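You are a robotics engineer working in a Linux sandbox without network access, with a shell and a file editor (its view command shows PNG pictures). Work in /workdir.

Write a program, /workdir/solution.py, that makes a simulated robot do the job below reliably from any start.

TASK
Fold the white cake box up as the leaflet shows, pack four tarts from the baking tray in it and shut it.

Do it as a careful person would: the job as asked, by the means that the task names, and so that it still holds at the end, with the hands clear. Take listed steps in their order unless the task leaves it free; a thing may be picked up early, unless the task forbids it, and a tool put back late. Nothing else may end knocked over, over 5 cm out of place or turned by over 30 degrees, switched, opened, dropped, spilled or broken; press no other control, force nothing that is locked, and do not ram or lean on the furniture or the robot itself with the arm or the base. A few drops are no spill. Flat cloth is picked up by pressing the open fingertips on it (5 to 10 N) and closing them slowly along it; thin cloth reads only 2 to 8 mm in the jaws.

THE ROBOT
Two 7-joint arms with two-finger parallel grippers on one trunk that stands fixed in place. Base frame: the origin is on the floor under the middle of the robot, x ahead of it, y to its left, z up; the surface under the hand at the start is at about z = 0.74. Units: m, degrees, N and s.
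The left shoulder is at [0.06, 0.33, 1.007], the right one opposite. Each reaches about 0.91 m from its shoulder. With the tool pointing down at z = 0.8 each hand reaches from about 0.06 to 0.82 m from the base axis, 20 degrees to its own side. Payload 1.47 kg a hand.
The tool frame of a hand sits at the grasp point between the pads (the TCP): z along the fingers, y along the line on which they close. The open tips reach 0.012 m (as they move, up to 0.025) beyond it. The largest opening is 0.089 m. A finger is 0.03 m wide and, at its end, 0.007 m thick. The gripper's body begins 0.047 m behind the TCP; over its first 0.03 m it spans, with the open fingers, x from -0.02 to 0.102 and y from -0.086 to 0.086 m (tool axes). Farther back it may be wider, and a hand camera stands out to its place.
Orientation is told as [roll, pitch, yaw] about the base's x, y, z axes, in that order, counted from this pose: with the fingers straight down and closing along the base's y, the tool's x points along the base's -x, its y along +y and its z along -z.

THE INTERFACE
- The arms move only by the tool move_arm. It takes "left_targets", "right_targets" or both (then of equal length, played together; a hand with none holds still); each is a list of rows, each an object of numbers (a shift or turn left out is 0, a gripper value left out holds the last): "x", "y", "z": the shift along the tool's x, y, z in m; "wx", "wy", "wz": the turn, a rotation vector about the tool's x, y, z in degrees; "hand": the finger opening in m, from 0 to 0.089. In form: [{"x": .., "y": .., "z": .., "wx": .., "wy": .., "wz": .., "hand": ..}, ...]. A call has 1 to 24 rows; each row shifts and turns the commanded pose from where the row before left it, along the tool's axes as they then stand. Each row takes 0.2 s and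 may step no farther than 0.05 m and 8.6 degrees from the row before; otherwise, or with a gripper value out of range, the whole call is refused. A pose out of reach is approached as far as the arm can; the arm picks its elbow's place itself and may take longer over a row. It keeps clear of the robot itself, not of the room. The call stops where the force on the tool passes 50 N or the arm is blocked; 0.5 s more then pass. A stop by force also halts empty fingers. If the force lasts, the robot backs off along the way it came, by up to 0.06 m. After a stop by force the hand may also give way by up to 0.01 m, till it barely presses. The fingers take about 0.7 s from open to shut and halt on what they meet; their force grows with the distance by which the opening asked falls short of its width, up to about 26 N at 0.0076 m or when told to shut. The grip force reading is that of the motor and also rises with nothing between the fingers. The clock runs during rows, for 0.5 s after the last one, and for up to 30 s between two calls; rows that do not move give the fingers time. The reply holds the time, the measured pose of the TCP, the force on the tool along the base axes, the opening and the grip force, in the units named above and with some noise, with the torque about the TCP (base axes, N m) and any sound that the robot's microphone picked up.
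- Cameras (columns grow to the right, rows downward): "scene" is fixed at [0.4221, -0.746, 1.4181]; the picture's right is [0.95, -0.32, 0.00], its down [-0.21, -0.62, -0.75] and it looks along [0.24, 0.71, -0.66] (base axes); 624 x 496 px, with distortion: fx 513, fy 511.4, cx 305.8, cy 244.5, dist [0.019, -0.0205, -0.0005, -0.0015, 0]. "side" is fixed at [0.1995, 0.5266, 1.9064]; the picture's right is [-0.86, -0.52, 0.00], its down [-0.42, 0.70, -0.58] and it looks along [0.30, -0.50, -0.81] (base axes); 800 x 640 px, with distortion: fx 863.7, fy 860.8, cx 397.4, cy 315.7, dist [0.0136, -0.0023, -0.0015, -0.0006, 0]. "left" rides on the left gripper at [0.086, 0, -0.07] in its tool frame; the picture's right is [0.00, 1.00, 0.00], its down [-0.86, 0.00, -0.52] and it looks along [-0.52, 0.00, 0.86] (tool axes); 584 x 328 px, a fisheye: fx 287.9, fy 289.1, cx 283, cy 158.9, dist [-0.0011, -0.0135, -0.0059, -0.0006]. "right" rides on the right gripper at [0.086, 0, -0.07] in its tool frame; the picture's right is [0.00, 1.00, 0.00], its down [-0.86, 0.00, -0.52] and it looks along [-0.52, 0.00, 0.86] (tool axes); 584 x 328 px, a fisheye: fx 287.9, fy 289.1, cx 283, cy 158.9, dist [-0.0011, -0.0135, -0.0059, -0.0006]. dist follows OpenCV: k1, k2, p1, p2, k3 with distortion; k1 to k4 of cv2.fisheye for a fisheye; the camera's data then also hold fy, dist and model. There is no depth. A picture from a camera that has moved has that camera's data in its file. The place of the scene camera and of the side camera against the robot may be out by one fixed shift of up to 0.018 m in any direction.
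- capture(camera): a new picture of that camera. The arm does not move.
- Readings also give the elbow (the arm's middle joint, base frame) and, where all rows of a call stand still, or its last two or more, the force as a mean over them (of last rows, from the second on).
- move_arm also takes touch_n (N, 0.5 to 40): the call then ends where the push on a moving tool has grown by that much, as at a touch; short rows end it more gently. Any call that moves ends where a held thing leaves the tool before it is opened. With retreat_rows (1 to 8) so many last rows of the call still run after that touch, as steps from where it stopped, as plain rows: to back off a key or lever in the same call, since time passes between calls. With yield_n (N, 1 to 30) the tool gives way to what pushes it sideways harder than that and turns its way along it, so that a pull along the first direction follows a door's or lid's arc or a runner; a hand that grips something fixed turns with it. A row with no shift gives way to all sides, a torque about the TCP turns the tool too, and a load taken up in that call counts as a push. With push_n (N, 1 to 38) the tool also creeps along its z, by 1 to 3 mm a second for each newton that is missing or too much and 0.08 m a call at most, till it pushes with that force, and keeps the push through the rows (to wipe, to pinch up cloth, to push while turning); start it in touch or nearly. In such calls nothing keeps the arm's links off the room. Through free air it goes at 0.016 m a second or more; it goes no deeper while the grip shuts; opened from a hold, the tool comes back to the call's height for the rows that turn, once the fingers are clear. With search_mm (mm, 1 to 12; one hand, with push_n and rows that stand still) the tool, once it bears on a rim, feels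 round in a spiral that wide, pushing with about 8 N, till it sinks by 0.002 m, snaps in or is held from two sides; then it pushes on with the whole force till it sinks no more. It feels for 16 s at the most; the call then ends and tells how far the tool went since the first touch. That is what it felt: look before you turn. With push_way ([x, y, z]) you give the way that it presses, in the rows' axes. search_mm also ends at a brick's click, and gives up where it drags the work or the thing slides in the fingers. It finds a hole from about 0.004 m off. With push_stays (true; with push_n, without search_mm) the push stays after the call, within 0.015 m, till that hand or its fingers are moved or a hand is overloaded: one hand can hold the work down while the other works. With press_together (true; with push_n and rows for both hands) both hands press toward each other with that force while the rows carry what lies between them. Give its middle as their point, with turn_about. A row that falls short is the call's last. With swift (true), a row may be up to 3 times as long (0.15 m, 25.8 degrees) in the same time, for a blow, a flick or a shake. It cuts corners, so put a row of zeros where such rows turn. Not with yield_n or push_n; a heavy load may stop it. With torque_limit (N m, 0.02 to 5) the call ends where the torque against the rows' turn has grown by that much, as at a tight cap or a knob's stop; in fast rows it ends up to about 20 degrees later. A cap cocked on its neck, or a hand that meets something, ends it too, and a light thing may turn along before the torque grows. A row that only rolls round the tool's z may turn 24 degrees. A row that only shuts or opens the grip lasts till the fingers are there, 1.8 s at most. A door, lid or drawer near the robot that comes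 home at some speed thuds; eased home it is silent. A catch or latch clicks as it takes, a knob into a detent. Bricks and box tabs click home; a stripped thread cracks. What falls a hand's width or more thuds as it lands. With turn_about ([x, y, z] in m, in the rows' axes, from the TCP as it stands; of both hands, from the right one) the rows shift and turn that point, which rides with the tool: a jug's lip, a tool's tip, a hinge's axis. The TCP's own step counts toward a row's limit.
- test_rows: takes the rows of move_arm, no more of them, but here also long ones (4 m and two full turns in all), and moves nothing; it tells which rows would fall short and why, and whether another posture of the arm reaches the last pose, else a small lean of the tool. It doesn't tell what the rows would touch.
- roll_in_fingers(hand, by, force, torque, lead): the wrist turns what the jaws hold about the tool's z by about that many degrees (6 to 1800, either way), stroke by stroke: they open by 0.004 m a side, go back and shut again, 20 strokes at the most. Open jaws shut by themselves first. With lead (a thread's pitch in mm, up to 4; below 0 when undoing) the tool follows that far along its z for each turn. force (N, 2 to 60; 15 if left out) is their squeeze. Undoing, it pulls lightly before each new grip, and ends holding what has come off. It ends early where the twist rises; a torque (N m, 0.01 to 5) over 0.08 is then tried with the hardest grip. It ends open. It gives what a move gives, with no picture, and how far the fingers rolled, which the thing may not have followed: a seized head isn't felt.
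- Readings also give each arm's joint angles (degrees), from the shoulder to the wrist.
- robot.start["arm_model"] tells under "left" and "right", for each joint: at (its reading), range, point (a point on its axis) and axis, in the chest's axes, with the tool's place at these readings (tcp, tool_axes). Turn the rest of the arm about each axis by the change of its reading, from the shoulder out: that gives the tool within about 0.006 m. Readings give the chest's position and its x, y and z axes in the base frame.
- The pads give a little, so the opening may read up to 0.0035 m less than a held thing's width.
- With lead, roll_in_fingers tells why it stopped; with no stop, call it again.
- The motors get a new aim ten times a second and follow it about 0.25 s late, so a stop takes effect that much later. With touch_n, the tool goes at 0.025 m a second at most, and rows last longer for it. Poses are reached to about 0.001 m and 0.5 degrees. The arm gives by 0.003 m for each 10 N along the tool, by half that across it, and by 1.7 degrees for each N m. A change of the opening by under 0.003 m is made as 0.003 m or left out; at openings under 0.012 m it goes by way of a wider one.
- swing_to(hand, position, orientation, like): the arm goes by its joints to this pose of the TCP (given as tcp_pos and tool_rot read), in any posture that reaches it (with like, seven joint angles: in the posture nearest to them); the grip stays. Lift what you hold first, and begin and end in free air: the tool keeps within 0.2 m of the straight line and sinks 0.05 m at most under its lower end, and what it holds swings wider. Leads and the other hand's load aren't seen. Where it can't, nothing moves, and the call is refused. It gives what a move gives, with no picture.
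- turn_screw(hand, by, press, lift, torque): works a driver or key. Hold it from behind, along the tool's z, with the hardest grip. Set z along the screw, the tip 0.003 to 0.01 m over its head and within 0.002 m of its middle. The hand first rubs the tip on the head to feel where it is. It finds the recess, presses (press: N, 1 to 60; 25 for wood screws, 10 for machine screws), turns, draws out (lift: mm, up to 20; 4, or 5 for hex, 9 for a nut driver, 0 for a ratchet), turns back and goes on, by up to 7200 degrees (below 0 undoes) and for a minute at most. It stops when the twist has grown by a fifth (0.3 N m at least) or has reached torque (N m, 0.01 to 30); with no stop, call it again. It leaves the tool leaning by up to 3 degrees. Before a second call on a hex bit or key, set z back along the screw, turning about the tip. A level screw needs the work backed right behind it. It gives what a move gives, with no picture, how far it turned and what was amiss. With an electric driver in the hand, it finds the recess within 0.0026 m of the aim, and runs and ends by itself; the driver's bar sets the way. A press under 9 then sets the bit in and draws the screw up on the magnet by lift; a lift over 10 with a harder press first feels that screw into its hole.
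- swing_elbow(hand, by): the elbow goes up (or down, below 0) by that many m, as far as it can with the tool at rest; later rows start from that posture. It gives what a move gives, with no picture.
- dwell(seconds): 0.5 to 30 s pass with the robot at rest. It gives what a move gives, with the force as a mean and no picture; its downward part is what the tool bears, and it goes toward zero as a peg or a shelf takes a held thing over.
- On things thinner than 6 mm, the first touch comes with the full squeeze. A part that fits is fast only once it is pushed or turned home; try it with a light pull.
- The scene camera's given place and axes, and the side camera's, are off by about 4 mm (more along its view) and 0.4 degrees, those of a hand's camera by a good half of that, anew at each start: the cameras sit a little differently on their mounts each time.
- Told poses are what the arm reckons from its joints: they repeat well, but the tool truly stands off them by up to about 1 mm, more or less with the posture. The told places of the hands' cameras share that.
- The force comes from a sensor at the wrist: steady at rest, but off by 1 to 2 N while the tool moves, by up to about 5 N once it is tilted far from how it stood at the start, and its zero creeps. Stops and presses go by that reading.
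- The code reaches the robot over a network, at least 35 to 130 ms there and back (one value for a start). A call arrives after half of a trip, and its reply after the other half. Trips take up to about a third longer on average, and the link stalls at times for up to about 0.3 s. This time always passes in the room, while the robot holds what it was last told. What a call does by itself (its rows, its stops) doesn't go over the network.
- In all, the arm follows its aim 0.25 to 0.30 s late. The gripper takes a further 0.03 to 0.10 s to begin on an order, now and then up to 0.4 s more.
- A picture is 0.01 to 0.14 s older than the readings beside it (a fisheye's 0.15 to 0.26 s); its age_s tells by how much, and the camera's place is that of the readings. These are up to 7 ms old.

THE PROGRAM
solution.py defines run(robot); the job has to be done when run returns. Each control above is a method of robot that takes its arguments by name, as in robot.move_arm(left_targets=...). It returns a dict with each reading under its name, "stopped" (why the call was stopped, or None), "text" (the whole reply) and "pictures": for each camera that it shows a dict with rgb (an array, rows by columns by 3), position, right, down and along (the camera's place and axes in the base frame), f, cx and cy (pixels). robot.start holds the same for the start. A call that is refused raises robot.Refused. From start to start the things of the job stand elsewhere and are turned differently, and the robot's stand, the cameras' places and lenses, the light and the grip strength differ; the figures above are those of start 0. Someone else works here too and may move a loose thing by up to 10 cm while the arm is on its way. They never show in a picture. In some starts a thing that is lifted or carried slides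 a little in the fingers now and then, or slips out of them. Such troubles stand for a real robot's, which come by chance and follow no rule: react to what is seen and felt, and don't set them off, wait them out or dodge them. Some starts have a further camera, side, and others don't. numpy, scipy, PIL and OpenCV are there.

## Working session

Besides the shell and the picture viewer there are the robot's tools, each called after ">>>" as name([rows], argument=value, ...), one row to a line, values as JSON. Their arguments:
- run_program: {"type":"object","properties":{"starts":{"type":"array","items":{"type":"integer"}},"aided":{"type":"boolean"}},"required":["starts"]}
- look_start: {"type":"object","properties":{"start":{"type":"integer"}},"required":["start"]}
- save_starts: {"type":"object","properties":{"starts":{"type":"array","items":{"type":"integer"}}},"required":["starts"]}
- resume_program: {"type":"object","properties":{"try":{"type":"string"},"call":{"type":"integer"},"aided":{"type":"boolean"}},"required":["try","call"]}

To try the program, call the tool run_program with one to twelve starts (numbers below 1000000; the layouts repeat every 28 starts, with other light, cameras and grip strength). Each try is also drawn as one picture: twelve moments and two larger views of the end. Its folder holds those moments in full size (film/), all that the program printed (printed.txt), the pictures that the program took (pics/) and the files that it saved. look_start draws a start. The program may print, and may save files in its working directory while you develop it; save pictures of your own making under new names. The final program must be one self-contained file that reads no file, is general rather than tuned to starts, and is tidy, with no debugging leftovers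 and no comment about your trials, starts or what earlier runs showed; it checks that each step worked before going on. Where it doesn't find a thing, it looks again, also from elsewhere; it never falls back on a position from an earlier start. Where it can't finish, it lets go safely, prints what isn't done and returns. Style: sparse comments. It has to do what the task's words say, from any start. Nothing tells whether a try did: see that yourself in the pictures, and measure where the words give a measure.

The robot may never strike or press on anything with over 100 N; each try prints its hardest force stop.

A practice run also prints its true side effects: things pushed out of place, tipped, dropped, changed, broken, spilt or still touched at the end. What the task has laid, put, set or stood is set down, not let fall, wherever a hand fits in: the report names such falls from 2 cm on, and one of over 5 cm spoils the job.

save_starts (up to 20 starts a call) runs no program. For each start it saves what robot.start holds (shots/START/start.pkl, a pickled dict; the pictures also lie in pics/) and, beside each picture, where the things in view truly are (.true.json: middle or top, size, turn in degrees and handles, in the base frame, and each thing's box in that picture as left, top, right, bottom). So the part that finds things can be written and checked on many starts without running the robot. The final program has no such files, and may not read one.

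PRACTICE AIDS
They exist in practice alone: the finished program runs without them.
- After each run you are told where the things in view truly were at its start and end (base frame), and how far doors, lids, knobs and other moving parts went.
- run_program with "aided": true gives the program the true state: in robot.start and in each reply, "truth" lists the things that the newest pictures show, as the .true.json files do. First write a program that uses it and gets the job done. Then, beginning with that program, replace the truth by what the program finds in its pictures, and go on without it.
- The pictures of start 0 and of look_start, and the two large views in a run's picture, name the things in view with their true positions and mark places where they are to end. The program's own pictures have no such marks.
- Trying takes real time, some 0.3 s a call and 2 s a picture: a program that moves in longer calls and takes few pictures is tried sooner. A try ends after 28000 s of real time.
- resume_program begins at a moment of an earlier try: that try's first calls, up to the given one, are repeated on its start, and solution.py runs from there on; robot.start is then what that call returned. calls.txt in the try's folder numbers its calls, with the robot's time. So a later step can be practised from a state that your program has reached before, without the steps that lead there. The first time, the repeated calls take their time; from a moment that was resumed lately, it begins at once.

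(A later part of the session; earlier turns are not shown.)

```bash
cd /workdir && cat src/g_pack.py src/h_run.py src/dev.py; cat mk L mock.py
```

```text
class Packer(Folder):
    """Packing the tarts and shutting the lid."""

    def __init__(self, robot):
        super().__init__(robot)
        self.blocked_bearings = []
        self.filled = set()
        self.lid_moved = False

    def tart_grip(self, tart):
        """The most room that the open fingers can have beside this tart, the camera's bearing and the axes."""

        def room(camera):
            corners = Frame(tart, camera).world([(x, y, 0) for x in (-15, 0, 15) for y in (-38, 38)])
            gaps = [distance(c, other) - TART / 2 for c in corners for other in self.tarts
                    if distance(other, tart) > 20]
            gaps += [abs(max(abs(self.box.local(c)[:2])) - HALF_X) - 4
                     if self.in_box(c) == self.in_box(tart) else -9 for c in corners]
            blocked = sum(cos(camera - other) ** 4 for other in self.blocked_bearings)
            return min(8, *gaps) - abs(camera - 225) / 100 - lean * abs(sin(camera - toward)) / 2 - 6 * blocked

        lean = np.clip((distance(tart, SHOULDER[LEFT]) - 690) / 4, 0, 28)
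        toward = bearing(SHOULDER[LEFT] - tart)
        camera = max(range(150, 316, 15), key=room)
        return room(camera), camera, attitude(camera, lean, toward)

    def holds_tart(self):
        view, pose = self.sight.views([LEFT])[0], self.arms.measured(LEFT)
        spots = table_grid(pose.tip + 8 * UP, 6, 2.5)
        red, _, blue = np.median(lookup(view.rgb, view.project(self.sight.state, spots)), axis=(0, 1)) + 20
        note('holds', self, round(red / blue, 2), self.arms.reading['left_grip_force'])
        return red > 1.4 * blue

    def take_tart(self, surveyed):
        """Grips a tart gently and gives the grip, or None if the tart has moved or can't be got at."""
        arms = self.arms
        _, camera, axes = self.tart_grip(surveyed)
        self.stand(left=Pose(surveyed + CLEAR * UP, axes, 66))
        arms.fly({LEFT: [Pose(surveyed + 50 * UP, axes, 66)]}, 15)
        tart = min(self.see_tarts(), key=lambda t: distance(t, surveyed), default=None)
        note('close', self, tart is not None and (tart - surveyed).round(1))
        if tart is None or distance(tart, surveyed) > 9:
            return None
        grip = Pose(tart + 13 * UP, axes, 66)
        arms.fly({LEFT: [grip.shifted(22 * UP)]}, 15)
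        arms.move({LEFT: [grip]}, 3, touch_n=3.5)
        note('down', self, self.box.local(tart).round())
        if arms.aim[LEFT].tip[2] > grip.tip[2] + 3:
            self.blocked_bearings.append(camera)
            return None
        self.blocked_bearings.clear()
        arms.move({LEFT: [grip.opened(width) for width in (58, 52, TART_GRIP)]}, still=2)
        grip = grip.opened(TART_GRIP)
        for _ in range(3):
            if arms.opening(LEFT) > TART_GRIP + 2.5:
                arms.move({LEFT: [grip]}, still=2)
        arms.aim[LEFT] = arms.aim[LEFT].opened(TART_GRIP)
        note('took', self, round(arms.opening(LEFT), 1), arms.reading['left_grip_force'])
        return grip

    def lower_tart(self, seat):
        """Tells whether the tart came down to its seat."""
        arms = self.arms
        above = seat.shifted(54 * UP)
        path = [arms.aim[LEFT].shifted(UP * (above.tip[2] - arms.aim[LEFT].tip[2])), above, seat.shifted(30 * UP)]
        arms.move({LEFT: path}, 14)
        arms.move({LEFT: [seat]}, 4, touch_n=3)
        note('set', self)
        return arms.aim[LEFT].tip[2] < seat.tip[2] + 10

    def move_tart(self, tart, slot):
        arms = self.arms
        _, camera, axes = self.tart_grip(tart)

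        def held(point):
            return Pose(self.box.world(point), self.box.attitude(45) @ attitude(camera).T @ axes, TART_GRIP)

        grip = self.take_tart(tart)
        if grip is None:
            return
        if self.box.local(tart)[1] < GATE + 10:
            path = [grip.shifted(19 * UP), held([slot[0], GATE, 32]), held([slot[0], GATE, 66])]
        else:
            path = [grip.shifted(53 * UP)]
        arms.move({LEFT: path}, 14)
        if self.holds_tart():
            if self.sight.track(span=130) and self.lower_tart(held(slot + 12.3 * UP)):
                self.filled.add(slot)
            else:
                self.lower_tart(grip)
        arms.move({LEFT: [arms.aim[LEFT].opened(60)]}, still=1)
        self.rise(LEFT, height=90)

    def packed_tarts(self):
        """The tarts in the box, seen from further sides while some are missing."""
        packed = []
        for camera in (45, 0, -45):
            spot = [25 * cos(camera), 25 * sin(camera) - 12, 135]
            self.approach(lambda: {LEFT: Pose(self.box.world(spot), self.box.attitude(camera), 66)})
            packed += [tart for tart in self.see_tarts()
                       if self.in_box(tart) and all(distance(tart, known) > 35 for known in packed)]
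            note('packed', self, [self.box.local(t)[:2].round().tolist() for t in packed])
            if len(packed) >= len(self.filled):
                break
        return packed

    def pack(self):
        self.stand(150, right=Pose(self.box.world([-60, 215, 230]), self.box.attitude(180)))
        for _ in range(10):
            packed = self.packed_tarts()
            free = [slot for slot in SLOTS if all(distance(self.box.world(slot), t) > 11 for t in packed)]
            astray = [t for t in packed if all(distance(self.box.world(slot), t) > 11 for slot in SLOTS)]
            if not free:
                return
            if astray:
                self.tarts = packed
                self.move_tart(astray[0], min(free, key=lambda s: distance(self.box.world(s), astray[0])))
                continue
            self.survey_tarts(len(free))
            if not self.tarts:
                raise Failure('no further tart is to be seen')
            gate = self.box.world([free[0][0], GATE, 0])
            self.move_tart(min(self.tarts, key=lambda t: (self.tart_grip(t)[0] < 2, distance(t, gate))), free[0])
        raise Failure('the tarts do not come to stand in their places')

    def lid_pusher(self, back, lid, along=138.0):
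        """The right hand behind the lid; a low lid rests with its end on the fingers' side."""
        axes = self.box.attitude(90, 30, 90)
        gap = (LID_LENGTH - along) * np.tan(np.radians(max(0, 60 - back - lid)))
        corner = self.lid_point(0, along, -CARD / 2 - gap, back, lid)
        corner -= axes[:, 2] * max(0, self.table + 24 - corner[2]) / cos(30)
        return Pose(corner + 15 * axes[:, 0], axes)

    def flap_guide(self, lid, flap, depth=20.0, above=0.0, push=0.0):
        """The left hand astride the flap's crease, one finger on the lid and one on the flap."""
        on_lid = self.lid_point(0, LID_LENGTH - 30, -CARD / 2, 90, lid)
        on_flap = self.lid_point(0, LID_LENGTH + depth * cos(flap) + CARD / 2 * sin(flap),
                                 depth * sin(flap) - CARD / 2 * cos(flap), 90, lid)
        span = (on_lid - on_flap) @ self.box.axes
        axes = self.box.attitude(180, bearing(span[1:]), -90)
        middle = (on_lid + on_flap) / 2 - above * axes[:, 2] + push * self.box.axes[:, 1]
        return Pose(middle, axes, np.linalg.norm(span))

    def back_stop(self, y, z=28.0, lean=0.0):
        axes = self.box.attitude(90, lean, 90)
        return Pose(self.box.world([0, y, z]) + 15 * axes[:, 0], axes)

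    def swing_lid(self):
        """Pushes the lid over till its wings have entered the box."""
        arms, pusher = self.arms, self.lid_pusher

        def holder(ahead, z):
            return Pose(self.box.world([0, -EAR_Y - ahead, z]), self.box.attitude(180, 30, -90))

        def behind(y, z):
            return pusher(self.sight.state['back'], self.sight.state['lid']).shifted(self.box.axes @ [0, y, z])

        self.approach(lambda: {LEFT: holder(0, 110), RIGHT: behind(60, 130)}, 135)
        arms.fly({LEFT: [holder(0, 56)], RIGHT: [behind(45, 0)]}, 25)
        arms.touch(LEFT, -15 * UP)
        arms.push(LEFT, 10, -UP, still=3, push_stays=True)
        note('hold', self)
        path = ((15, 0), (30, 0), (45, 1), (60, 3), (72, 8), (82, 12), (89, 18, 130), (90, 28, 115), (90, 40, 95))
        arms.move({RIGHT: [behind(0, 0), *(pusher(*p) for p in path if p[0] + p[1] > self.lid_slope)]}, 10)
        note('lid', self)
        arms.fly({LEFT: [holder(10, 66), holder(70, 86), holder(70, 175)]}, 25)
        arms.move({RIGHT: [pusher(90, 50, 80), pusher(90, 60, 70)]}, 6)
        note('lid', self)
        self.sight.expect({'back': 90.5}, 1)
        self.sight.expect({'lid': 58})
        self.sight.track({'lid': (45, 70)})

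    def tuck_flap(self):
        """Bends the flap in and leads it down behind the front wall while the other hand backs the box."""
        arms, guide, stop = self.arms, self.flap_guide, self.back_stop
        arms.fly({LEFT: [guide(60, 46, above=55), guide(60, 46, above=25)]}, 25)
        arms.move({LEFT: [guide(66, 46)]}, 5)
        note('take', self)
        arms.fly({RIGHT: [arms.aim[RIGHT].shifted(self.box.axes @ [0, 20, 20]), stop(110, 70, 10), stop(100)]}, 25)
        arms.move({RIGHT: [stop(88)]}, 4)
        for lid, flap, push in ((68, 65, 1), (69, 80, 2), (70, 92, 3), (72, 102, 4), (77, 102, 4), (83, 102, 4)):
            arms.move({LEFT: [guide(lid, flap, push=push)], RIGHT: [stop(88 - push)]}, 4)
            note('flap', self)
        for lid, flap, depth, push in ((84, 90, 17, 3), (85, 60, 15, 1), (87, 20, 15, 0)):
            arms.move({LEFT: [guide(lid, flap, depth, push=push)], RIGHT: [stop(86)]}, 4)
        arms.fly({RIGHT: [stop(120, 60)]}, 15)

    def check_lid(self):
        """Tells whether the lid lies shut; if not, finds how far it has sprung open."""
        sight, loose = self.sight, {'lid': (0, 93), 'back': (0, 90)}
        shut = {'back': 87, 'lid': 93}
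        self.stand(260, left=self.over_box(-90, 260, 0), right=self.over_box(100, 260, 180))
        if not sight.track(loose, guesses=[shut, {'back': 43, 'lid': 40}, {'back': 40, 'lid': 10}]):
            self.locate(loose)
        if self.lid_slope < 150:
            return False
        self.stand(left=self.over_box(-110, 130, 0), right=self.over_box(80, 130, 180))
        sight.expect({**shut, 'flap': 87}, 0.5)
        as_shut = sight.track()
        sight.expect(shut)
        at_best = sight.track(loose)
        self.rise(*HANDS, height=240)
        note('checked', self)
        return as_shut > max(0, at_best - 0.05) or (at_best > 0 and self.lid_slope > 177)

    def shut_lid(self):
        arms = self.arms
        if self.lid_moved and self.check_lid():
            return
        self.lid_moved = True
        if self.lid_slope < 150:
            self.swing_lid()
            self.tuck_flap()
        else:
            self.stand(130, right=self.over_box(200, 200, 90), left=self.flap_guide(90.5, 0, 12, above=85))
        arms.move({LEFT: [self.flap_guide(90.5, 0, 12)]}, 4, touch_n=10)
        arms.push(LEFT, 10, -UP, still=6)
        note('press', self)
        arms.fly({LEFT: [arms.aim[LEFT].shifted(self.box.axes @ [0, -10, 40]),
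                         arms.aim[LEFT].shifted(self.box.axes @ [0, -70, 70])]}, 10)
        arms.rest(3)
        if not self.check_lid():
            raise Failure('the lid does not lie shut')
def steps_of(job):
    return [
        ('find the blank', job.look_around),
        ('lay the blank ready', job.calibrate),
        ('fold up the first side', lambda: job.fold_side(1)),
        ('fold up the second side', lambda: job.fold_side(-1)),
        ('fold in the front ears', lambda: job.fold_ears(-1)),
        ('fold in the back ears', lambda: job.fold_ears(1)),
        ('fold up the front wall', job.raise_front),
        ('roll the front wall over and lock it', job.lock_front),
        ('fold up the back wall', job.fold_back),
        ('fold the wings and the flap', job.fold_lid_edges),
        ('crease the wings', job.crease_wings),
        ('pack four tarts', job.pack),
        ('shut the lid', job.shut_lid),
    ]


def attempt(job, name, step, troubles):
    for _ in range(4):
        try:
            note_step(job, name)
            step()
            return True
        except troubles as trouble:
            print(f'Trouble with "{name}": {trouble}.')
            note_trouble(job)
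        try:
            job.let_go()
        except troubles as trouble:
            print(f'Trouble with letting go: {trouble}.')
    return False


def run(robot):
    job = Packer(robot)
    steps = steps_of(job)
    for index, (name, step) in enumerate(steps):
        if not attempt(job, name, step, (Failure, robot.Refused)):
            print('Not done: ' + '; '.join(name for name, _ in steps[index:]) + '.')
            return
    print('The box is folded, holds four tarts and is shut.')
import builtins, pickle, traceback
_LOG = open('log.txt', 'w')
def log(*a):
    builtins.print(*a, file=_LOG, flush=True)
print = log
class Spy:
    def __init__(s, robot):
        s._r = robot; s.T = {}; s.fresh = []; s.n = 0; s.start = robot.start; s.Refused = robot.Refused; s.tarts = []; s.t = 0
        s.eat(robot.start)
    def eat(s, r):
        T = r.get('truth') or []
        s.t = r.get('time', s.t)
        s.tarts = [t for t in T if t['name'] == 'tart'] or s.tarts
        for t in T:
            n = t['name'].replace('white cake box', '').strip() or 'box'
            s.T[n] = t; s.fresh.append(n)
    def __getattr__(s, name):
        f = getattr(s._r, name)
        def call(**kw):
            r = f(**kw); s.n += 1
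            if name != 'capture': s.fresh = []
            s.eat(r)
            if name != 'capture':
                for l in r['text'].split('\n'):
                    if not l.startswith(('left_', 'right_', 'chest', 'time')) and 'joints allow' not in l and 'changed by as much' not in l and 'stops so far' not in l and 'touch' not in l:
                        log('   !', s.n, l[:150].replace('; the commanded pose is now the measured one', ''))
            return r
        return call
SPY = None
_f = lambda v, k='%.1f': '(' + ','.join(k % x for x in v) + ')'
def note(tag, job, *more):
    a = job.arms; B = job.box; s = SPY
    st = ''
    if 'box' in s.fresh:
        b = s.T['box']; d = B.local(1000 * np.array(b['centre']))
        st = 'box' + _f([*d[:2], wrap(b['yaw'] - B.yaw)] + ([b['tilt']] if b['tilt'] > 1 else []), '%.0f') + ' '
    for n in sorted(set(s.fresh)):
        if 'now' in s.T[n] and abs(s.T[n]['now'] - note.last.get(n, 0)) > 1.5:
            note.last[n] = s.T[n]['now']; st += f"{''.join(w[0] for w in n.split())}={s.T[n]['now']:.0f} "
    hs = []
    for h in HANDS:
        p = a.measured(h).tip; F = a.force(h)
        q = note.hand.get(h)
        if q is None or np.linalg.norm(p - q[0]) > 2.5 or np.linalg.norm(F - q[1]) > 4:
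            hs.append(f"{h[0].upper()}{_f(B.local(p), '%.0f')}F{_f(B.axes.T @ F, '%.0f')}" + ('w%.1f' % a.opening(h) if a.opening(h) > 0.5 else ''))
            note.hand[h] = (p, F)
    log(s.n, tag, *hs, st, *more)
note.last = {}; note.hand = {}
_NAMES = {'front': 'front wall', 'top': 'wall top', 'inner': 'inner wall', 'back': 'back wall', 'lid': 'lid', 'flap': 'lid flap'}
for _s, _w in ((1, 'right '), (-1, 'left ')):
    _NAMES.update({('side', _s): _w + 'side', ('front ear', _s): _w + 'front ear', ('back ear', _s): _w + 'back ear', ('wing', _s): _w + 'lid wing'})
FITS = []
def note_fit(sight, views, state, q):
    s = SPY; t = ''
    if 'box' in s.fresh:
        b = s.T['box']; d = Frame([state['x'], state['y'], state['z'] + 1.4], state['yaw']).local(1000 * np.array(b['centre']))
        t = 'err' + _f([*d, wrap(b['yaw'] - state['yaw'])])
    for k, n in _NAMES.items():
        bad = n in s.fresh and abs(state[k] - s.T[n]['now']) > 5
        if bad or abs(state[k] - note_fit.last.get(k, 0)) > 3:
            note_fit.last[k] = state[k]
            t += f" {''.join(w[0] for w in n.split())}~{state[k]:.0f}" + (f"/{s.T[n]['now']:.0f}" if n in s.fresh else '')
    log(s.n, '  fit q%.2f' % q, _f([state['x'], state['y'], state['yaw']], '%.0f'), t)
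    FITS.append((s.n, dict(state), [(v.hand, np.array(v.lens['position']), np.packbits(v.hidden)) for v in views], dict(sight.slack)))
    pickle.dump(FITS, open('fits.pkl', 'wb'))
note_fit.last = {}
STEPS = []
def note_step(job, name):
    log('==', SPY.n, '%.0fs' % SPY.t, name)
    STEPS.append((SPY.n, name, {k: float(v) for k, v in job.sight.state.items()}, dict(job.sight.slack), [t.tolist() for t in job.tarts], job.arms.clicks, {k: float(v) for k, v in job.sight.expected.items()}))
    pickle.dump(STEPS, open('steps.pkl', 'wb'))
class Stop(Exception): pass
def note_trouble(job):
    note('trouble', job); SPY.capture(camera='scene')
    note_trouble.n += 1
    if note_trouble.n >= MAX_TROUBLE: raise Stop
note_trouble.n = 0
def run(robot):
    global SPY
    SPY = Spy(robot)
    if RESUME: SPY.n = RESUME[0]
    job = Packer(SPY)
    steps = steps_of(job)
    if RESUME:
        job.sight.state, job.sight.slack = RESUME[2], RESUME[3]; job.tarts = [np.array(t) for t in RESUME[4]]; job.arms.clicks = RESUME[5]; job.sight.expected = RESUME[6] if RESUME[6:] else {}
        steps = steps[[n for n, _ in steps].index(RESUME[1]):]
    try:
        for name, step in steps:
            if UNTIL and UNTIL in name: note_step(job, name); break
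            if not attempt(job, name, step, (Failure, robot.Refused)):
                log('NOT DONE', name); return
        else: log('DONE', '%.0fs' % SPY.t)
    except Stop: pass
    except Exception: log(traceback.format_exc())
#!/usr/bin/env python3
"""mk [final] | [from=RUN:step-words[:k]] [until=words] [trouble=n]"""
import sys,glob,pickle,re,py_compile,os
os.chdir('/workdir')
a=dict(x.split('=') if '=' in x else (x,1) for x in sys.argv[1:])
s='\n\n\n'.join(open(f).read().strip('\n') for f in sorted(glob.glob('src/[a-z]_*.py')))+'\n'
if 'final' in a:
    s=re.sub(r'(?m)^ *note(_\w+)?\(.*\n','',s)
else:
    R=None
    if 'from' in a:
        run,words,*k=a['from'].split(':'); d=glob.glob(f'runs/{run}*')[0]
        R=[x for x in pickle.load(open(d+'/steps.pkl','rb')) if words in x[1]][int(k[0]) if k else 0]; print(d[5:],R[0])
    s+=f"\n\nRESUME = {R!r}\nUNTIL = {a.get('until')!r}\nMAX_TROUBLE = {a.get('trouble',99)}\n"+open('src/dev.py').read()
open('solution.py','w').write(s); py_compile.compile('solution.py',doraise=True)
#!/bin/bash
# L [run-prefix] [grep -E pattern]
p=${1:-$(ls /workdir/runs | tail -1 | cut -c1-3)}
if [ -d /workdir/runs/$p ]; then ds=/workdir/runs/$p; else ds=$(ls -d /workdir/runs/$p*); fi
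for d in $ds; do echo "#### $(basename $d) $(date +%T) calls $(wc -l < $d/calls.txt)"; grep -E "${2:-.}" $d/log.txt; done
"""Kinematic dry run: catches code errors, tells hand-to-hand gaps and reach."""
import glob,sys
for f in sorted(glob.glob('/workdir/src/[a-z]_*.py')): exec(compile(open(f).read(),f,'exec'))
from scipy.spatial import cKDTree
def boxpts(x0,x1,y,d0,d1):
    g=np.stack(np.meshgrid(np.linspace(x0,x1,6),np.linspace(-y,y,7),-np.linspace(d0,d1,6)),-1).reshape(-1,3); return g
def cloud(w):
    a=np.radians(np.arange(0,360,20)); cyl=[[r*np.cos(t),r*np.sin(t),-d] for t in a for d,r in [(d,46) for d in range(150,240,15)]+[(d,62) for d in range(240,320,15)]]
    return np.vstack([boxpts(-15,15,w/2+8,0,38),boxpts(-20,20,50+w*0.4,38,72),boxpts(-38,38,52,72,150),boxpts(40,104,18,80,120),cyl])
class R:
    class Refused(Exception): pass
    def __init__(s):
        s.p={LEFT:[np.array([430.,180,1020]),FINGERS_DOWN,89.],RIGHT:[np.array([430.,-150,1000]),FINGERS_DOWN,89.]}; s.t=0; s.reset(); s.held=0; s.n=0
    def reset(s): s.gap=(999,0); s.reach={h:0 for h in HANDS}; s.low=999; s.near={h:999 for h in HANDS}
    def read(s,stopped=None):
        s.n+=1
        r={'stopped':stopped,'text':'heard: click'}
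        for h,(p,A,w) in s.p.items():
            r[h+'_tcp_pos']=p/1000; r[h+'_tool_rot']=Rotation.from_matrix(A@FINGERS_DOWN).as_euler('xyz',degrees=True); r[h+'_grip_width']=max(w,s.held)/1000; r[h+'_ft_force']=[0,0,0]; r[h+'_grip_force']=2
        return r
    def dwell(s,seconds): s.t+=seconds; return s.read()
    def swing_to(s,hand,position,orientation,like): s.p[hand][:2]=1000*np.array(position),FINGERS_DOWN; return s.read()
    def move_arm(s,**k):
        import inspect; fs=[f.function for f in inspect.stack(0)]
        s.held=0 if 'stand' in fs or 'pinches' in fs else 3 if 'pinch' in fs and ('bend' in fs or 'crease_front' in fs) else 10 if 'pinch' in fs or ('roll_front' in fs and 'sink_tabs' not in fs) else 0
        rows={h:k[h+'_targets'] for h in HANDS if h+'_targets' in k}; n={len(v) for v in rows.values()}; assert len(n)==1 and max(n)<=24
        s.t+=0.6
        for i in range(max(n)):
            s.t+=0.2
            for h,v in rows.items():
                r=v[i]; p,A,w=s.p[h]; d=np.array([r['x'],r['y'],r['z']]); t=np.array([r['wx'],r['wy'],r['wz']]); assert np.linalg.norm(d)<=0.05 and np.linalg.norm(t)<=8.6
                s.p[h]=[p+A@d*1000,A@Rotation.from_rotvec(t,degrees=True).as_matrix(),1000*r['hand'] if 'hand' in r else w]
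                W=np.linalg.norm(p-247*A[:,2]-SHOULDER[h]-1007*UP); s.reach[h]=max(s.reach[h],W); s.near[h]=min(s.near[h],round(W))
            C=[cloud(w)@A.T+p+A[:,2]*tip_depth(w) for p,A,w in s.p.values()]
            s.gap=min(s.gap,(round(cKDTree(C[0]).query(C[1])[0].min()),[f for f in fs if f not in('move_arm','move','fly','travel','stand')][0]),key=lambda g:g[0])
            low=min(c[:,2].min() for c in C)-740; s.low=min(s.low,low)
            if 'touch_n' in k and 'move_tart' not in fs and (C[HANDS.index(h)][:,2].min()<743 or i==max(n)-1): return s.read('touch')
        return s.read()
def note(*a): pass
note_fit=note
def note_trouble(job): raise SystemExit
def note_step(job,name):
    print('  gap',robot.gap,'wrist',[round(v) for v in robot.reach.values()],'near',list(robot.near.values()),'low %.0f'%robot.low,'t %.0f'%robot.t,robot.n); robot.reset(); print(name,end='')
def track(s,loose=None,span=0,turns=None,guesses=()):
    if guesses: s.state.update(guesses[0])
    if s.state['yaw']==0: s.state.update(x=650,y=-210,yaw=float(sys.argv[1]) if sys.argv[1:] else 52)
    s.state['z']=740
    return True
Sight.track=track; Sight.views=lambda s,h=HANDS:[]; Sight.calibrate=lambda s,v:True
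T=[np.array([x,y,740.]) for x in(650,740) for y in(60,150)]
Bench.see_tarts=lambda s:list(T); Packer.holds_tart=lambda s:True
mt=Packer.move_tart
def move(s,t,slot):
    mt(s,t,slot); T[[distance(t,u)<1 for u in T].index(True)]=s.box.world(slot)
Packer.move_tart=move
robot=R(); run(robot); note_step(None,'\n')
```

```bash
cd /workdir && cat src/c_model.py src/d_sight.py; cat gap.py; ls runs | tail -20
```

```text
CARD = 2.8
HALF_X, HALF_Y, WALL = 81.6, 86.6, 43.0
EAR_Y, WING_X = 83.2, 77.2
LID_LENGTH = 163.0
SIDES = (1, -1)
WINGS = [('wing', side) for side in SIDES]
TART, TART_RIM, TART_GRIP = 53.0, 23.0, 46.5


def blank_panels():
    """The panels of the flat blank: parent, way from the crease outward, and outline."""

    def mirrored(*half):
        return [*half, *((-x, y) for x, y in reversed(half))]

    panels = {
        'floor': (None, (0, 1), mirrored((81.6, -86.6), (81.6, 86.6))),
        'front': ('floor', (0, -1), mirrored((83, -86.6), (83, -129.6))),
        'top': ('front', (0, -1), mirrored((80, -129.6), (80, -136.5))),
        'inner': ('top', (0, -1), mirrored((79.5, -136.5), (76, -178), (63, -178), (61, -181),
                                           (30, -181), (28, -178))),
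        'back': ('floor', (0, 1), mirrored((82.5, 86.6), (82.5, 129.6))),
        'lid': ('back', (0, 1), mirrored((78, 129.6), (78, 292.6))),
        'flap': ('lid', (0, 1), mirrored((73, 292.6), (62, 327.5))),
    }
    for s in SIDES:
        for name, parent, way, outline in (
                ('side', 'floor', (s, 0), [(81.6, -83.2), (124.6, -83.2), (124.6, 83.2), (81.6, 83.2)]),
                ('front ear', ('side', s), (0, -1),
                 [(84.6, -83.2), (122.8, -83.2), (122.8, -119), (113, -139.5), (84.6, -139.5)]),
                ('back ear', ('side', s), (0, 1),
                 [(84.6, 83.2), (122.8, 83.2), (122.8, 113), (113, 133), (84.6, 133)]),
                ('wing', 'lid', (s, 0),
                 [(77.2, 134), (91, 141), (99, 150), (111.8, 175), (111.8, 272), (77.2, 286)])):
            panels[name, s] = (parent, way, [(s * x, y) for x, y in outline])
    return panels


def outline_samples(outline, spacing=7.0):
    """Points along an outline with their tangents; corners come with no tangent."""
    corners = np.array([(x, y, CARD / 2) for x, y in outline])
    points, tangents = [], []
    for a, b in zip(corners, np.roll(corners, -1, axis=0)):
        length = np.linalg.norm(b - a)
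        count = max(1, round(length / spacing))
        points += [a + (b - a) * i / count for i in range(count)]
        tangents += [(b - a) / length * (i > 0) for i in range(count)]
    return np.array(points), np.array(tangents)


PANELS = blank_panels()
SAMPLES = {name: outline_samples(panel[2]) for name, panel in PANELS.items()}
PANEL_ENDS = np.cumsum([len(points) for points, _ in SAMPLES.values()])


def card_shape(state):
    """Outline points, tangents and face normals of the card, placed and folded as in state."""
    placed = {None: (turn(UP, state['yaw']), np.array([state['x'], state['y'], state['z']]))}
    parts = []
    for name, (parent, way, _) in PANELS.items():
        points, tangents = SAMPLES[name]
        axes, origin = placed[parent]
        folded = axes @ turn([way[1], -way[0], 0], state[name])
        origin = origin + (axes - folded) @ points[0]
        placed[name] = folded, origin
        parts.append([points @ folded.T + origin, tangents @ folded.T,
                      np.broadcast_to(folded[:, 2], points.shape)])
    return np.concatenate(parts, axis=1)


def card_mask(state, project, size):
    points, _, normals = card_shape(state)
    mask = np.zeros(size, np.uint8)
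    for layer in (-0.5, -0.17, 0.17, 0.5):
        pixels = np.round(project(points + layer * CARD * normals) * 16).astype(np.int32)
        for outline in np.split(pixels, PANEL_ENDS[:-1]):
            cv2.fillPoly(mask, [outline], 1, shift=4)
    return mask
def lookup(image, pixels, outside=np.nan):
    pixels = np.asarray(pixels, np.float32)
    flat = pixels.reshape(len(pixels), -1, 2)
    values = cv2.remap(image.astype(np.float32, copy=False), flat, None, cv2.INTER_LINEAR,
                       borderValue=(outside,) * 3)
    return values.reshape(pixels.shape[:-1] + image.shape[2:])


def disc(radius):
    return cv2.getStructuringElement(cv2.MORPH_ELLIPSE, (2 * radius + 1,) * 2)


def slopes(image, blur):
    smooth = cv2.GaussianBlur(image.astype(np.float32), (0, 0), blur)
    return np.nan_to_num(np.dstack(np.gradient(smooth)))


def warmth_of(rgb):
    """Low on the mat, which is blue in light and shade; higher on card, and highest on pastry."""
    return np.log((rgb[..., 0] + 20) / (rgb[..., 2] + 20))


class View:
    """A picture of a hand's camera."""

    def __init__(self, hand, picture):
        self.hand = hand
        self.lens = picture
        self.rgb = cv2.GaussianBlur(np.asarray(picture['rgb'], np.float32), (0, 0), 0.7)
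        self.size = self.rgb.shape[:2]
        brightness = self.rgb.max(axis=2)
        dark = (brightness < 0.36 * np.percentile(brightness, 75)).astype(np.uint8)
        self.hidden = cv2.dilate(cv2.erode(dark, disc(4)), disc(7))
        self.warmth = warmth_of(self.rgb)
        self.warmth[self.hidden > 0] = np.nan

    def camera(self, state):
        axes = np.array([self.lens[key] for key in ('right', 'down', 'along')]).T
        mount = np.array([state[self.hand, i] for i in range(6)])
        return 1000 * np.array(self.lens['position']) + axes @ mount[:3], axes @ turn(mount[3:], 1)

    def project(self, state, points):
        place, axes = self.camera(state)
        seen = (points - place) @ axes
        aside = np.hypot(seen[..., 0], seen[..., 1]) + 1e-9
        angle = np.arctan2(aside, seen[..., 2])
        bent = angle * np.polyval([*self.lens['dist'][3::-1], 1], np.minimum(angle, 1.2) ** 2)
        scale, middle = [self.lens['f'], self.lens['fy']], [self.lens['cx'], self.lens['cy']]
        return seen[..., :2] * (bent / aside)[..., None] * scale + middle

    def hide(self, state, balls):
        place, _ = self.camera(state)
        ways = Rotation.create_group('I').apply([0.3, 0.1, 0.95])
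        for middle, radius in balls:
            pixels = self.project(state, middle + radius * ways)
            if np.linalg.norm(middle - place) > radius and np.ptp(pixels, axis=0).max() < 900:
                cv2.fillConvexPoly(self.hidden, cv2.convexHull(pixels.astype(np.int32)), 1)
        self.warmth[self.hidden > 0] = np.nan

    def edges(self, state, reach):
        """Looks across the card's expected silhouette for the step from card to mat."""
        points, tangents, normals = card_shape(state)
        pixels = self.project(state, points)
        along = self.project(state, points + tangents) - pixels
        scale = np.linalg.norm(along, axis=1)
        index = np.tile(np.flatnonzero(scale > 0.25), 2)
        along = along[index] / scale[index, None]
        along[len(index) // 2:] *= -1
        out = along[:, ::-1] * [1, -1]
        face = np.sum((self.project(state, points + CARD / 2 * normals) - pixels)[index] * out, axis=1)
        pixels = pixels[index] + abs(face)[:, None] * out
        mask = card_mask(state, lambda p: self.project(state, p), self.size)
        beyond = pixels[:, None] + np.array([2, 4, 6])[:, None] * out[:, None]
        free = lookup(mask | self.hidden, beyond, 1).max(axis=1) < 0.5
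        if not free.any():
            return None
        index, face, pixels, along, out = (a[free] for a in (index, face, pixels, along, out))
        steps = np.arange(-reach - 2, reach + 2.1, 0.25)
        lines = pixels[:, None] + steps[:, None] * out[:, None]
        warmth = np.mean([lookup(self.warmth, lines + a * along[:, None]) for a in (-2, 0, 2)], axis=0)
        drop = np.nan_to_num(warmth[:, :-16] + warmth[:, 4:-12] - warmth[:, 12:-4] - warmth[:, 16:]) / 2
        steps = steps[8:-8]
        best = np.argmax(drop * (1 - 0.3 * (steps / reach) ** 2), axis=1)
        found = (drop[np.arange(len(best)), best] > 0.06) & (abs(steps[best]) < reach)
        return Edges(index, np.sign(face)[:, None], out, pixels + steps[best, None] * out, found)


Edges = namedtuple('Edges', 'index face out pixels found')


def fit_card(views, state, doubts, reaches=(12, 8, 5, 3)):
    """Fits the entries of state that are in doubt; also gives the share of edges that agree."""
    keys = list(doubts)
    spread = np.array([doubts[key] for key in keys], float)
    prior = np.array([state[key] for key in keys], float)
    change = np.zeros(len(keys) + len(views))

    def changed(change):
        return {**state, **dict(zip(keys, prior + spread * change[:len(keys)]))}

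    def misses(change):
        guess = changed(change)
        points, _, normals = card_shape(guess)
        parts = []
        for view, edges, bloom in zip(views, seen, change[len(keys):]):
            if edges:
                pixels = view.project(guess, points[edges.index] + CARD / 2 * edges.face * normals[edges.index])
                parts.append(np.sum((pixels - edges.pixels) * edges.out, axis=1)[edges.found] + 0.3 * (1 + bloom))
        return np.concatenate(parts)

    for reach in reaches:
        seen = [view.edges(changed(change), reach) for view in views]
        if sum(edges.found.sum() for edges in seen if edges) < 15:
            return state, 0.0
        for _ in range(3):
            miss = misses(change)
            rates = np.array([misses(change + d) - miss for d in 0.01 * np.eye(len(change))]) / 0.01
            weights = 0.5 / (1 + (miss / (0.4 * reach)) ** 2) ** 2
            normal = rates * weights @ rates.T + np.eye(len(change))
            change -= np.linalg.solve(normal, rates * weights @ miss + change)
    expected = sum(len(edges.found) for edges in seen if edges)
    return changed(change), np.sum(abs(misses(change)) < 1.5) / max(expected, 60)


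def table_grid(middle, half, cell):
    steps = np.arange(-half, half + 1) * cell
    return np.asarray(middle) + np.dstack([*np.meshgrid(steps, steps), np.zeros((len(steps),) * 2)])


def search_card(views, state, span, turns):
    """Slides and turns the card's silhouette over the table to where it matches best."""
    cell, half = 4.0, 90
    middle = np.array([state['x'], state['y'], state['z']])
    grid = table_grid(middle, half + int(span / cell), cell)
    fields = []
    for view in views:
        field = slopes(lookup(view.warmth, view.project(state, grid)), 0.8)
        fields.append(field / (np.linalg.norm(field, axis=2, keepdims=True) + np.float32(0.04)))
    best = (-np.inf, state)
    for angle in turns:
        guess = {**state, 'yaw': state['yaw'] + angle}
        score = 0
        for view, field in zip(views, fields):
            eye = view.camera(state)[0] - middle

            def shadow(points):
                rays = points - middle - eye
                return (eye + rays * eye[2] / np.maximum(-rays[:, 2:], 20))[:, :2] / cell + half

            outline = slopes(card_mask(guess, shadow, (2 * half + 1,) * 2), 1.2)
            score = score + cv2.matchTemplate(field, outline, cv2.TM_CCORR)
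        _, peak, _, (column, row) = cv2.minMaxLoc(score)
        if peak > best[0]:
            x, y, _ = grid[row + half, column + half]
            best = (peak, {**guess, 'x': x, 'y': y})
    return best[1]


def find_tarts(view, state, height):
    """Round orange rims at this height over the table."""
    place, axes = view.camera(state)
    level = state['z'] + height
    grid = table_grid(place + axes[:, 2] * (level - place[2]) / axes[2, 2], 330, 1.0)
    pixels = view.project(state, grid)
    field = slopes(lookup(warmth_of(view.rgb), pixels), 1.2)
    field /= np.linalg.norm(field, axis=2, keepdims=True) + np.float32(0.03)
    inside = np.hypot(*np.mgrid[-32:33, -32:33]) < TART / 2
    rim = slopes(inside, 1.0)
    score = cv2.matchTemplate(field, rim, cv2.TM_CCORR) / np.linalg.norm(rim, axis=2).sum()
    tarts = []
    while score.max() > 0.52:
        column, row = cv2.minMaxLoc(score)[3]
        cv2.circle(score, (column, row), 30, 0, -1)
        colours = lookup(view.rgb, pixels[row:row + 65, column:column + 65])[inside]
        red, green, blue = np.nanmedian(colours, axis=0) + 20
        if red > 1.45 * blue and red > 1.12 * green:
            tarts.append(grid[row + 32, column + 32] - height * UP)
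    return tarts


class Sight:
    """Keeps track of the card's place and folds with the two hand cameras."""

    MOUNTS = {(hand, i): 2.0 if i < 3 else 0.25 for hand in HANDS for i in range(6)}
    AGREEMENT = 0.62

    def __init__(self, arms):
        self.arms = arms
        self.state = dict.fromkeys([*PANELS, *self.MOUNTS, 'yaw'], 0.0)
        self.state.update(x=550.0, y=-100.0, z=740.0)
        self.expected = {}
        self.slack = {}

    def views(self, hands=HANDS):
        views = []
        for hand in hands:
            view = View(hand, self.arms.robot.capture(camera=hand)['pictures'][hand])
            other = self.arms.measured(LEFT if hand == RIGHT else RIGHT)
            view.hide(self.state, [(other.tip + other.axes @ [x, 0, -z], radius) for x, z, radius in (
                (0, 95, 56), (0, 140, 56), (0, 190, 56), (0, 240, 60), (0, 290, 70))])
            views.append(view)
        return views

    def expect(self, angles, slack=3.0):
        self.state.update(angles)
        self.expected.update(angles)
        self.slack.update(dict.fromkeys(angles, slack))

    def track(self, loose=None, span=0, turns=range(-48, 49, 4), guesses=()):
        """Updates the state and gives the share of edges that agree, or 0 if the card isn't found.

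        loose gives ranges for folds, span how far to search if need be, guesses other folds to try.
        """
        views, loose, start = self.views(), loose or {}, {**self.state, **self.expected}
        fits = [self._refine(views, {**start, **guess}, loose) for guess in ({}, *guesses)]
        if span and max(agreement for _, agreement in fits) < 0.8:
            fits.append(self._refine(views, search_card(views, start, span, turns), loose))
        state, agreement = max(fits, key=lambda fit: fit[1])
        note_fit(self, views, state, agreement)
        if agreement < self.AGREEMENT:
            return 0.0
        self.state = state
        self.expected.update({name: state[name] for name in loose})
        return agreement

    def calibrate(self, views):
        """Finds how the cameras sit on the hands from several views of the resting card."""
        doubts = {'x': 10, 'y': 10, 'z': 0.3, 'yaw': 3, **self.MOUNTS}
        state, agreement = fit_card(views, self.state, doubts, (12, 8, 5, 3, 3))
        if agreement > 0.85:
            self.state = state
        note_fit(self, views, state, agreement)
        return agreement > 0.85

    def _refine(self, views, start, loose):
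        def support(guess):
            seen = [view.edges(guess, 3) for view in views]
            return sum(2 * edges.found.sum() - len(edges.found) for edges in seen if edges)

        state, doubts = start, {'x': 10, 'y': 10, 'yaw': 3, **self.slack}
        for _ in range(2 if loose else 0):
            for name, (least, most) in loose.items():
                angles = sorted(range(least, most + 1, 3), key=lambda a: abs(a - start[name]))
                state = max(({**state, name: angle} for angle in angles), key=support)
            state, _ = fit_card(views, state, doubts, (12, 6))
        return fit_card(views, state, doubts)
import sys
s=open('/workdir/mock.py').read().replace("            low=min(","            D=cKDTree(C[0]).query(C[1])[0]\n            if D.min()<14 and WHAT in fs: print(round(D.min()),JOB.box.local(C[1][D.argmin()]).round(),[JOB.box.local(p).round() for p,A,w in s.p.values()])\n            low=min(").replace("def note_step(job,name):","def note_step(job,name):\n    global JOB; JOB=job")
WHAT=sys.argv.pop(1); exec(s)
050_start40
051_start40
052_start1010
052_start1045
052_start1073
052_start30
052_start49
052_start52
052_start54
052_start55
052_start67
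052_start95
053_start1045
053_start1073
053_start30
053_start33
053_start40
053_start49
053_start54
053_start55
```

```bash
cd /workdir && ./L 053_start49 | head -90; echo; ./L 053_start55 | head -50
```

```text
#### 053_start49 04:34:03 calls 498
== 1 1s find the blank
8   fit q1.00 (652,-213,52) err(2.6,0.8,-1.6,0.1)
== 10 11s lay the blank ready
16   fit q0.99 (653,-210,52) err(0.1,-0.3,-0.5,0.2)
18 touch L(190,470,261)F(0,0,-0) R(10,69,7)F(0,-0,1) box(0,-0,0)  735.6
20 slid R(-129,120,6)F(4,-2,8) box(-111,39,0)  [-111.  -68.    0.] 0
24   fit q0.79 (551,-274,52) err(0.4,-0.4,-0.0,0.3)
27   fit q0.84 (552,-274,52) err(0.4,-0.2,-0.0,0.3)
30 touch L(91,98,7)F(0,1,1) R(-90,117,7)F(0,-0,1) box(1,-1,0)  735.3
32 slid L(-4,167,6)F(3,-1,7) R(-97,17,6)F(-1,3,8) box(30,14,41)  [-11.  -6.   0.] 50
36   fit q0.84 (558,-241,94) err(0.4,-0.7,0.3,0.3)
   ! 37 left hand out of reach, approached as far as the arm can: row 9 (row 9: the arm is stretched; short by 0.005 m and 0.0 degrees)
   ! 38 left hand out of reach, approached as far as the arm can: row 1 (row 1: the arm is stretched; short by 0.005 m and 0.0 degrees)
40   fit q0.90 (558,-242,94) err(0.8,-0.6,0.3,0.3)
43 touch L(91,-108,7)F(1,0,0) R(-88,106,6)F(0,-0,1) box(1,-1,0)  735.2
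   ! 45 left hand out of reach, approached as far as the arm can: row 3 (row 3: joint 4 at its end (1 is at the shoulder); short by 0.003 m and 0.0 degrees)
45 slid L(104,-100,7)F(-2,-2,8) R(-90,99,6)F(1,4,10) box(4,0,3)  [-4.  4.  0.] 50
49   fit q0.89 (558,-238,97) err(1.3,-0.3,0.3,0.2)
52   fit q0.90 (557,-238,97) err(0.7,-1.0,0.4,0.1)
55 touch L(86,-110,7)F(1,0,1) R(-88,105,7)F(0,-0,1) box(-0,-1,0)  735.2
   ! 57 left hand out of reach, approached as far as the arm can: row 2 (row 2: joint 4 at its end (1 is at the shoulder); short by 0.005 m and 0.0 degrees)
57 slid L(92,-105,7)F(-1,-2,8) R(-90,101,6)F(2,4,10) box(2,-1,1)  [-4.  4.  0.] 50
61   fit q0.89 (558,-237,98) err(1.3,0.6,0.3,0.5)
64   fit q0.90 (558,-237,99) err(0.8,0.8,0.4,0.5)
67 touch L(87,-108,6)F(0,1,1) R(-89,105,7)F(0,-0,1) box(1,-0,0)  735.4
   ! 69 left hand out of reach, approached as far as the arm can: row 1 (row 1: joint 4 at its end (1 is at the shoulder); short by 0.002 m and 0.0 degrees)
69 slid L(89,-106,7)F(-2,-2,8) R(-89,105,6)F(2,4,12) box(2,1,0)  [-4.  4.  0.] 50
73   fit q0.88 (557,-236,99) err(1.4,0.2,0.2,0.0)
76   fit q0.91 (557,-236,99) err(1.3,0.3,0.2,0.1)
79 touch L(87,-108,7)F(0,0,1) R(-87,105,7)F(0,-0,1) box(1,0,0)  735.6
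   ! 81 left hand out of reach, approached as far as the arm can: row 1 (row 1: joint 4 at its end (1 is at the shoulder); short by 0.003 m and 0.0 degrees)
81 slid L(87,-108,6)F(-2,-2,8) R(-87,105,6)F(2,5,12) box(1,0,0)  [-4.  4.  0.] 50
85   fit q0.88 (557,-236,99) err(0.8,1.0,-0.0,-0.2)
88   fit q0.91 (556,-236,99) err(0.7,0.3,0.0,-0.2)
91 touch L(88,-109,7)F(0,0,1) R(-88,104,7)F(0,-0,1) box(1,-1,-0)  735.4
   ! 93 left hand out of reach, approached as far as the arm can: row 1 (row 1: joint 4 at its end (1 is at the shoulder); short by 0.005 m and 0.0 degrees)
93 slid L(88,-108,6)F(-1,-0,8) R(-88,104,6)F(3,5,13) box(1,-1,-0)  [-4.  4.  0.] 50
97   fit q0.89 (557,-236,99) err(1.8,-0.2,0.2,-0.3)
100   fit q0.91 (557,-236,99) err(1.5,-0.6,0.2,-0.3)
103 touch L(87,-108,7)F(0,0,1) R(-88,105,7)F(0,-0,1) box(1,-0,-0)  735.4
   ! 105 left hand out of reach, approached as far as the arm can: row 1 (row 1: joint 4 at its end (1 is at the shoulder); short by 0.005 m and 0.0 degrees)
105 slid L(88,-108,6)F(2,1,9) R(-88,105,6)F(3,5,12) box(1,-0,-0)  [-4.  4.  0.] 50
109   fit q0.89 (557,-236,99) err(1.7,-0.1,0.2,-0.4)
112   fit q0.90 (557,-235,99) err(1.2,-0.3,0.2,-0.5)
115 touch L(87,-108,7)F(0,-0,0) R(-88,105,7)F(0,-0,1) box(1,-0,-0)  735.5
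   ! 117 left hand out of reach, approached as far as the arm can: row 1 (row 1: joint 4 at its end (1 is at the shoulder); short by 0.005 m and 0.0 degrees)
117 slid L(88,-108,6)F(2,1,9) R(-88,105,6)F(3,5,12) box(1,-0,-0)  [-4.  4.  0.] 50
121   fit q0.89 (557,-236,99) err(1.5,-0.1,0.1,-0.5)
124   fit q0.91 (557,-235,99) err(0.8,-0.2,0.1,-0.5)
127 touch L(88,-108,7)F(0,0,1) R(-89,105,7)F(0,-0,1) box(1,-0,-0)  735.5
   ! 128 left hand out of reach, approached as far as the arm can: row 1 (row 1: joint 4 at its end (1 is at the shoulder); short by 0.0 m and 0.0 degrees)
   ! 129 left hand out of reach, approached as far as the arm can: row 1 (row 1: joint 4 at its end (1 is at the shoulder); short by 0.006 m and 0.0 degrees)
129 slid R(-89,105,6)F(2,5,12) box(1,-0,-0)  [-4.  4.  0.] 50
132   fit q0.89 (557,-235,100) err(1.1,-0.2,0.2,-0.5)
135   fit q0.91 (557,-235,99) err(1.4,0.1,0.1,-0.5)
138 touch R(-87,106,7)F(-0,-0,1) box(1,0,-0)  735.4
   ! 139 left hand out of reach, approached as far as the arm can: row 1 (row 1: joint 4 at its end (1 is at the shoulder); short by 0.0 m and 0.0 degrees)
   ! 140 left hand out of reach, approached as far as the arm can: row 1 (row 1: joint 4 at its end (1 is at the shoulder); short by 0.006 m and 0.0 degrees)
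140 slid R(-88,105,6)F(2,5,13) box(1,-1,1)  [-4.  3.  0.] 50
144   fit q0.87 (558,-236,100) err(1.7,-0.4,0.2,0.3)
147   fit q0.91 (558,-235,100) err(1.3,-0.7,0.3,0.3)
150 touch R(-88,105,7)F(0,-0,1) box(0,-1,0)  735.4
   ! 151 left hand out of reach, approached as far as the arm can: row 1 (row 1: joint 4 at its end (1 is at the shoulder); short by 0.0 m and 0.0 degrees)
   ! 152 left hand out of reach, approached as far as the arm can: row 1 (row 1: joint 4 at its end (1 is at the shoulder); short by 0.006 m and 0.0 degrees)
152 slid R(-88,105,6)F(1,4,10) box(0,-1,0)  [-5.  4.  0.] 50
155   fit q0.89 (558,-236,100) err(1.6,-0.1,0.2,0.2)
Trouble with "lay the blank ready": the blank does not slide.
155 trouble L(90,-107,127)F(0,-0,0) R(-88,105,127)F(0,-0,0) box(2,-0,0) 
   ! 159 left hand out of reach, approached as far as the arm can: row 2 (row 2: the arm is stretched; short by 0.021 m and 0.0 degrees)
== 162 211s lay the blank ready
166   fit q0.91 (558,-235,100) err(1.4,-0.5,0.2,0.2)
169 touch L(88,-109,7)F(1,0,1) R(-89,104,7)F(-0,-0,1) box(0,-0,0)  735.6
172 slid L(192,60,4)F(-0,-5,8) R(-74,2,6)F(-2,3,9) box(55,-9,35)  [-5.  4.  0.] 50
176   fit q0.88 (557,-181,135) err(0.7,-0.4,0.0,-0.3)
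179   fit q0.89 (557,-180,135) err(0.3,0.1,0.1,-0.4)
182 touch L(-11,-147,7)F(1,-0,1) R(-82,202,7)F(-0,-0,1) box(0,0,-0)  735.5
185 slid L(167,-33,6)F(-2,-3,8) R(-159,109,4)F(1,6,10) box(63,59,37)  [-22. -17.   0.] 45
189   fit q0.97 (471,-179,172) err(1.3,-1.2,0.0,-0.1)
192   fit q0.98 (471,-180,172) err(1.2,-1.4,0.1,-0.1)
195 touch L(-2,-144,7)F(0,-1,1) R(2,295,7)F(-0,-0,1) box(1,-1,-0)  735.5
197 slid L(-2,-145,6)F(-1,0,8) R(-68,289,7)F(4,0,9) box(-16,-3,6)  [29. -1.  0.] 8
201   fit q1.00 (487,-180,178) err(1.1,-0.9,0.1,-0.1)
207   fit q0.99 (486,-179,178) err(-0.3,-0.1,0.0,-0.1)
== 207 281s fold up the first side
210   fit q0.98 (485,-179,178) err(-0.6,-0.3,0.1,-0.0)
214 hold L(-45,-0,7)F(-2,2,30) R(101,22,79)F(-0,0,-0) box(-1,-0,-0) 
216   fit q0.97 (486,-179,178) err(-0.3,-0.4,0.1,0.1)
218 table R(91,22,5)F(-0,0,0)w80.4 box(-0,-0,0) 
219 edge R(82,22,3)F(12,-2,4)w82.3 box(-1,-0,0) 

#### 053_start55 04:34:03 calls 351
== 1 1s find the blank
8   fit q0.98 (672,-151,143) err(-1.4,-0.8,-3.7,0.0)
== 10 12s lay the blank ready
16   fit q0.96 (672,-154,143) err(0.4,-3.1,-2.6,0.0)
18 touch L(448,-143,263)F(0,0,0) R(11,48,7)F(-0,0,1) box(0,-3,0)  735.9
20 slid R(111,185,6)F(-3,-3,10) box(79,106,0)  [-143.  -42.    0.] 0
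24   fit q0.86 (543,-194,143) err(0.3,-4.1,-0.3,0.5)
27   fit q0.86 (545,-194,143) err(1.5,-2.5,-0.3,0.4)
30 touch L(-8,-145,7)F(0,-0,0) R(-82,202,7)F(0,0,1) box(1,-3,0)  735.9
   ! 32 stopped in row 24 (right hand): the force on the tool passed its limit at 50 N (the readings are from after the stop); the commanded pose is now the m
Trouble with "lay the blank ready": a hand met something in its way.
32 trouble L(146,-89,7)F(0,-1,1) R(-142,113,4)F(0,1,2) box(57,19,31) 
== 39 78s lay the blank ready
43   fit q0.99 (488,-177,174) err(-0.2,-2.6,-0.3,-0.2)
46   fit q0.98 (487,-177,174) err(-0.3,-2.5,-0.3,-0.1)
49 touch L(-2,-143,7)F(0,-0,0) R(0,294,7)F(0,0,2) box(-0,-3,-0)  735.9
51 slid L(8,-141,6)F(-3,-1,10) R(-38,296,6)F(3,1,8) box(-4,-1,5)  [11. -4.  0.] 6
55   fit q1.00 (491,-179,179) err(-0.1,-2.7,-0.3,0.3)
61   fit q0.99 (491,-177,179) err(-0.5,-1.4,-0.3,0.2)
== 61 109s fold up the first side
64   fit q0.99 (490,-177,179) err(-0.9,-1.1,-0.3,0.1)
68 hold L(-46,-0,8)F(-4,3,29) R(101,22,78)F(-0,0,0) box(-1,-1,0) 
70   fit q0.99 (491,-177,179) err(-0.3,-1.1,-0.3,0.4)
72 table R(91,22,4)F(0,-0,0)w80.0 box(-0,-1,0) 
73 edge R(82,22,2)F(12,-2,4)w82.8 box(-0,-1,0) 
77 lift R(63,24,37)F(10,2,6)w82.4 box(-1,-0,1) rs=54 
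82   fit q0.93 (492,-177,179) err(0.4,-0.5,-0.3,0.7) rs~25/23
85 over R(63,22,23)F(4,1,7) box(0,-0,1) rbe=-5 rfe=-5 rs=137 
90   fit q0.95 (485,-172,180) err(0.4,-0.3,-0.3,-0.1) rs~73/73
== 90 150s fold up the second side
93   fit q0.98 (485,-173,180) err(0.3,-0.8,-0.3,-0.0)
96 hold L(45,-0,8)F(5,-1,33) R(-101,20,78)F(0,0,0) box(-1,-1,-0) rbe=-1 rfe=-1 rs=73 
98   fit q0.86 (486,-173,180) err(-0.5,-0.8,-0.3,-0.0)
100 table R(-90,21,2)F(1,0,1)w80.0 box(-0,-1,-0) 
101 edge R(-83,22,6)F(-12,-1,0)w82.4 box(-0,-1,-0) ls=6 
104 lift R(-66,22,34)F(-11,1,5)w82.8 box(1,0,-0) ls=50 
109   fit q0.81 (485,-174,180) err(-0.1,-0.8,-0.3,0.3) ls~21/21
112 over R(-66,22,24)F(-1,-0,6) box(-0,-1,0) ls=134 
118   fit q0.94 (484,-173,180) err(-0.4,-1.6,-0.3,0.2) ls~70/72
== 118 190s fold in the front ears
121   fit q0.97 (485,-172,180) err(0.9,-0.7,-0.3,0.2) ls~75/72
124 hold L(117,-120,78)F(-0,-0,0) R(2,50,7)F(2,-0,15) box(1,-1,0) ls=72 
126 ear L(53,-64,7)F(-0,-0,0) box(-0,-1,0) rfe=145 rs=70 
129 ear L(-53,-65,7)F(0,-1,1) box(-0,-1,0) lfe=145 ls=68 rfe=74 
134   fit q0.98 (484,-173,180) err(-0.5,-2.0,-0.3,0.4) rfe~55/74 ls~67/66 lfe~58/74
== 134 218s fold in the back ears
137   fit q0.98 (484,-172,180) err(-0.5,-1.1,-0.3,0.4) rs~70/68 rfe~75/74 lfe~75/74
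140 hold L(-0,-48,7)F(1,0,16) R(116,121,79)F(0,0,0) box(-1,-0,0) lfe=74 ls=66 
142 ear R(64,45,8)F(-1,-0,0) box(-1,-0,0) rbe=170 
```

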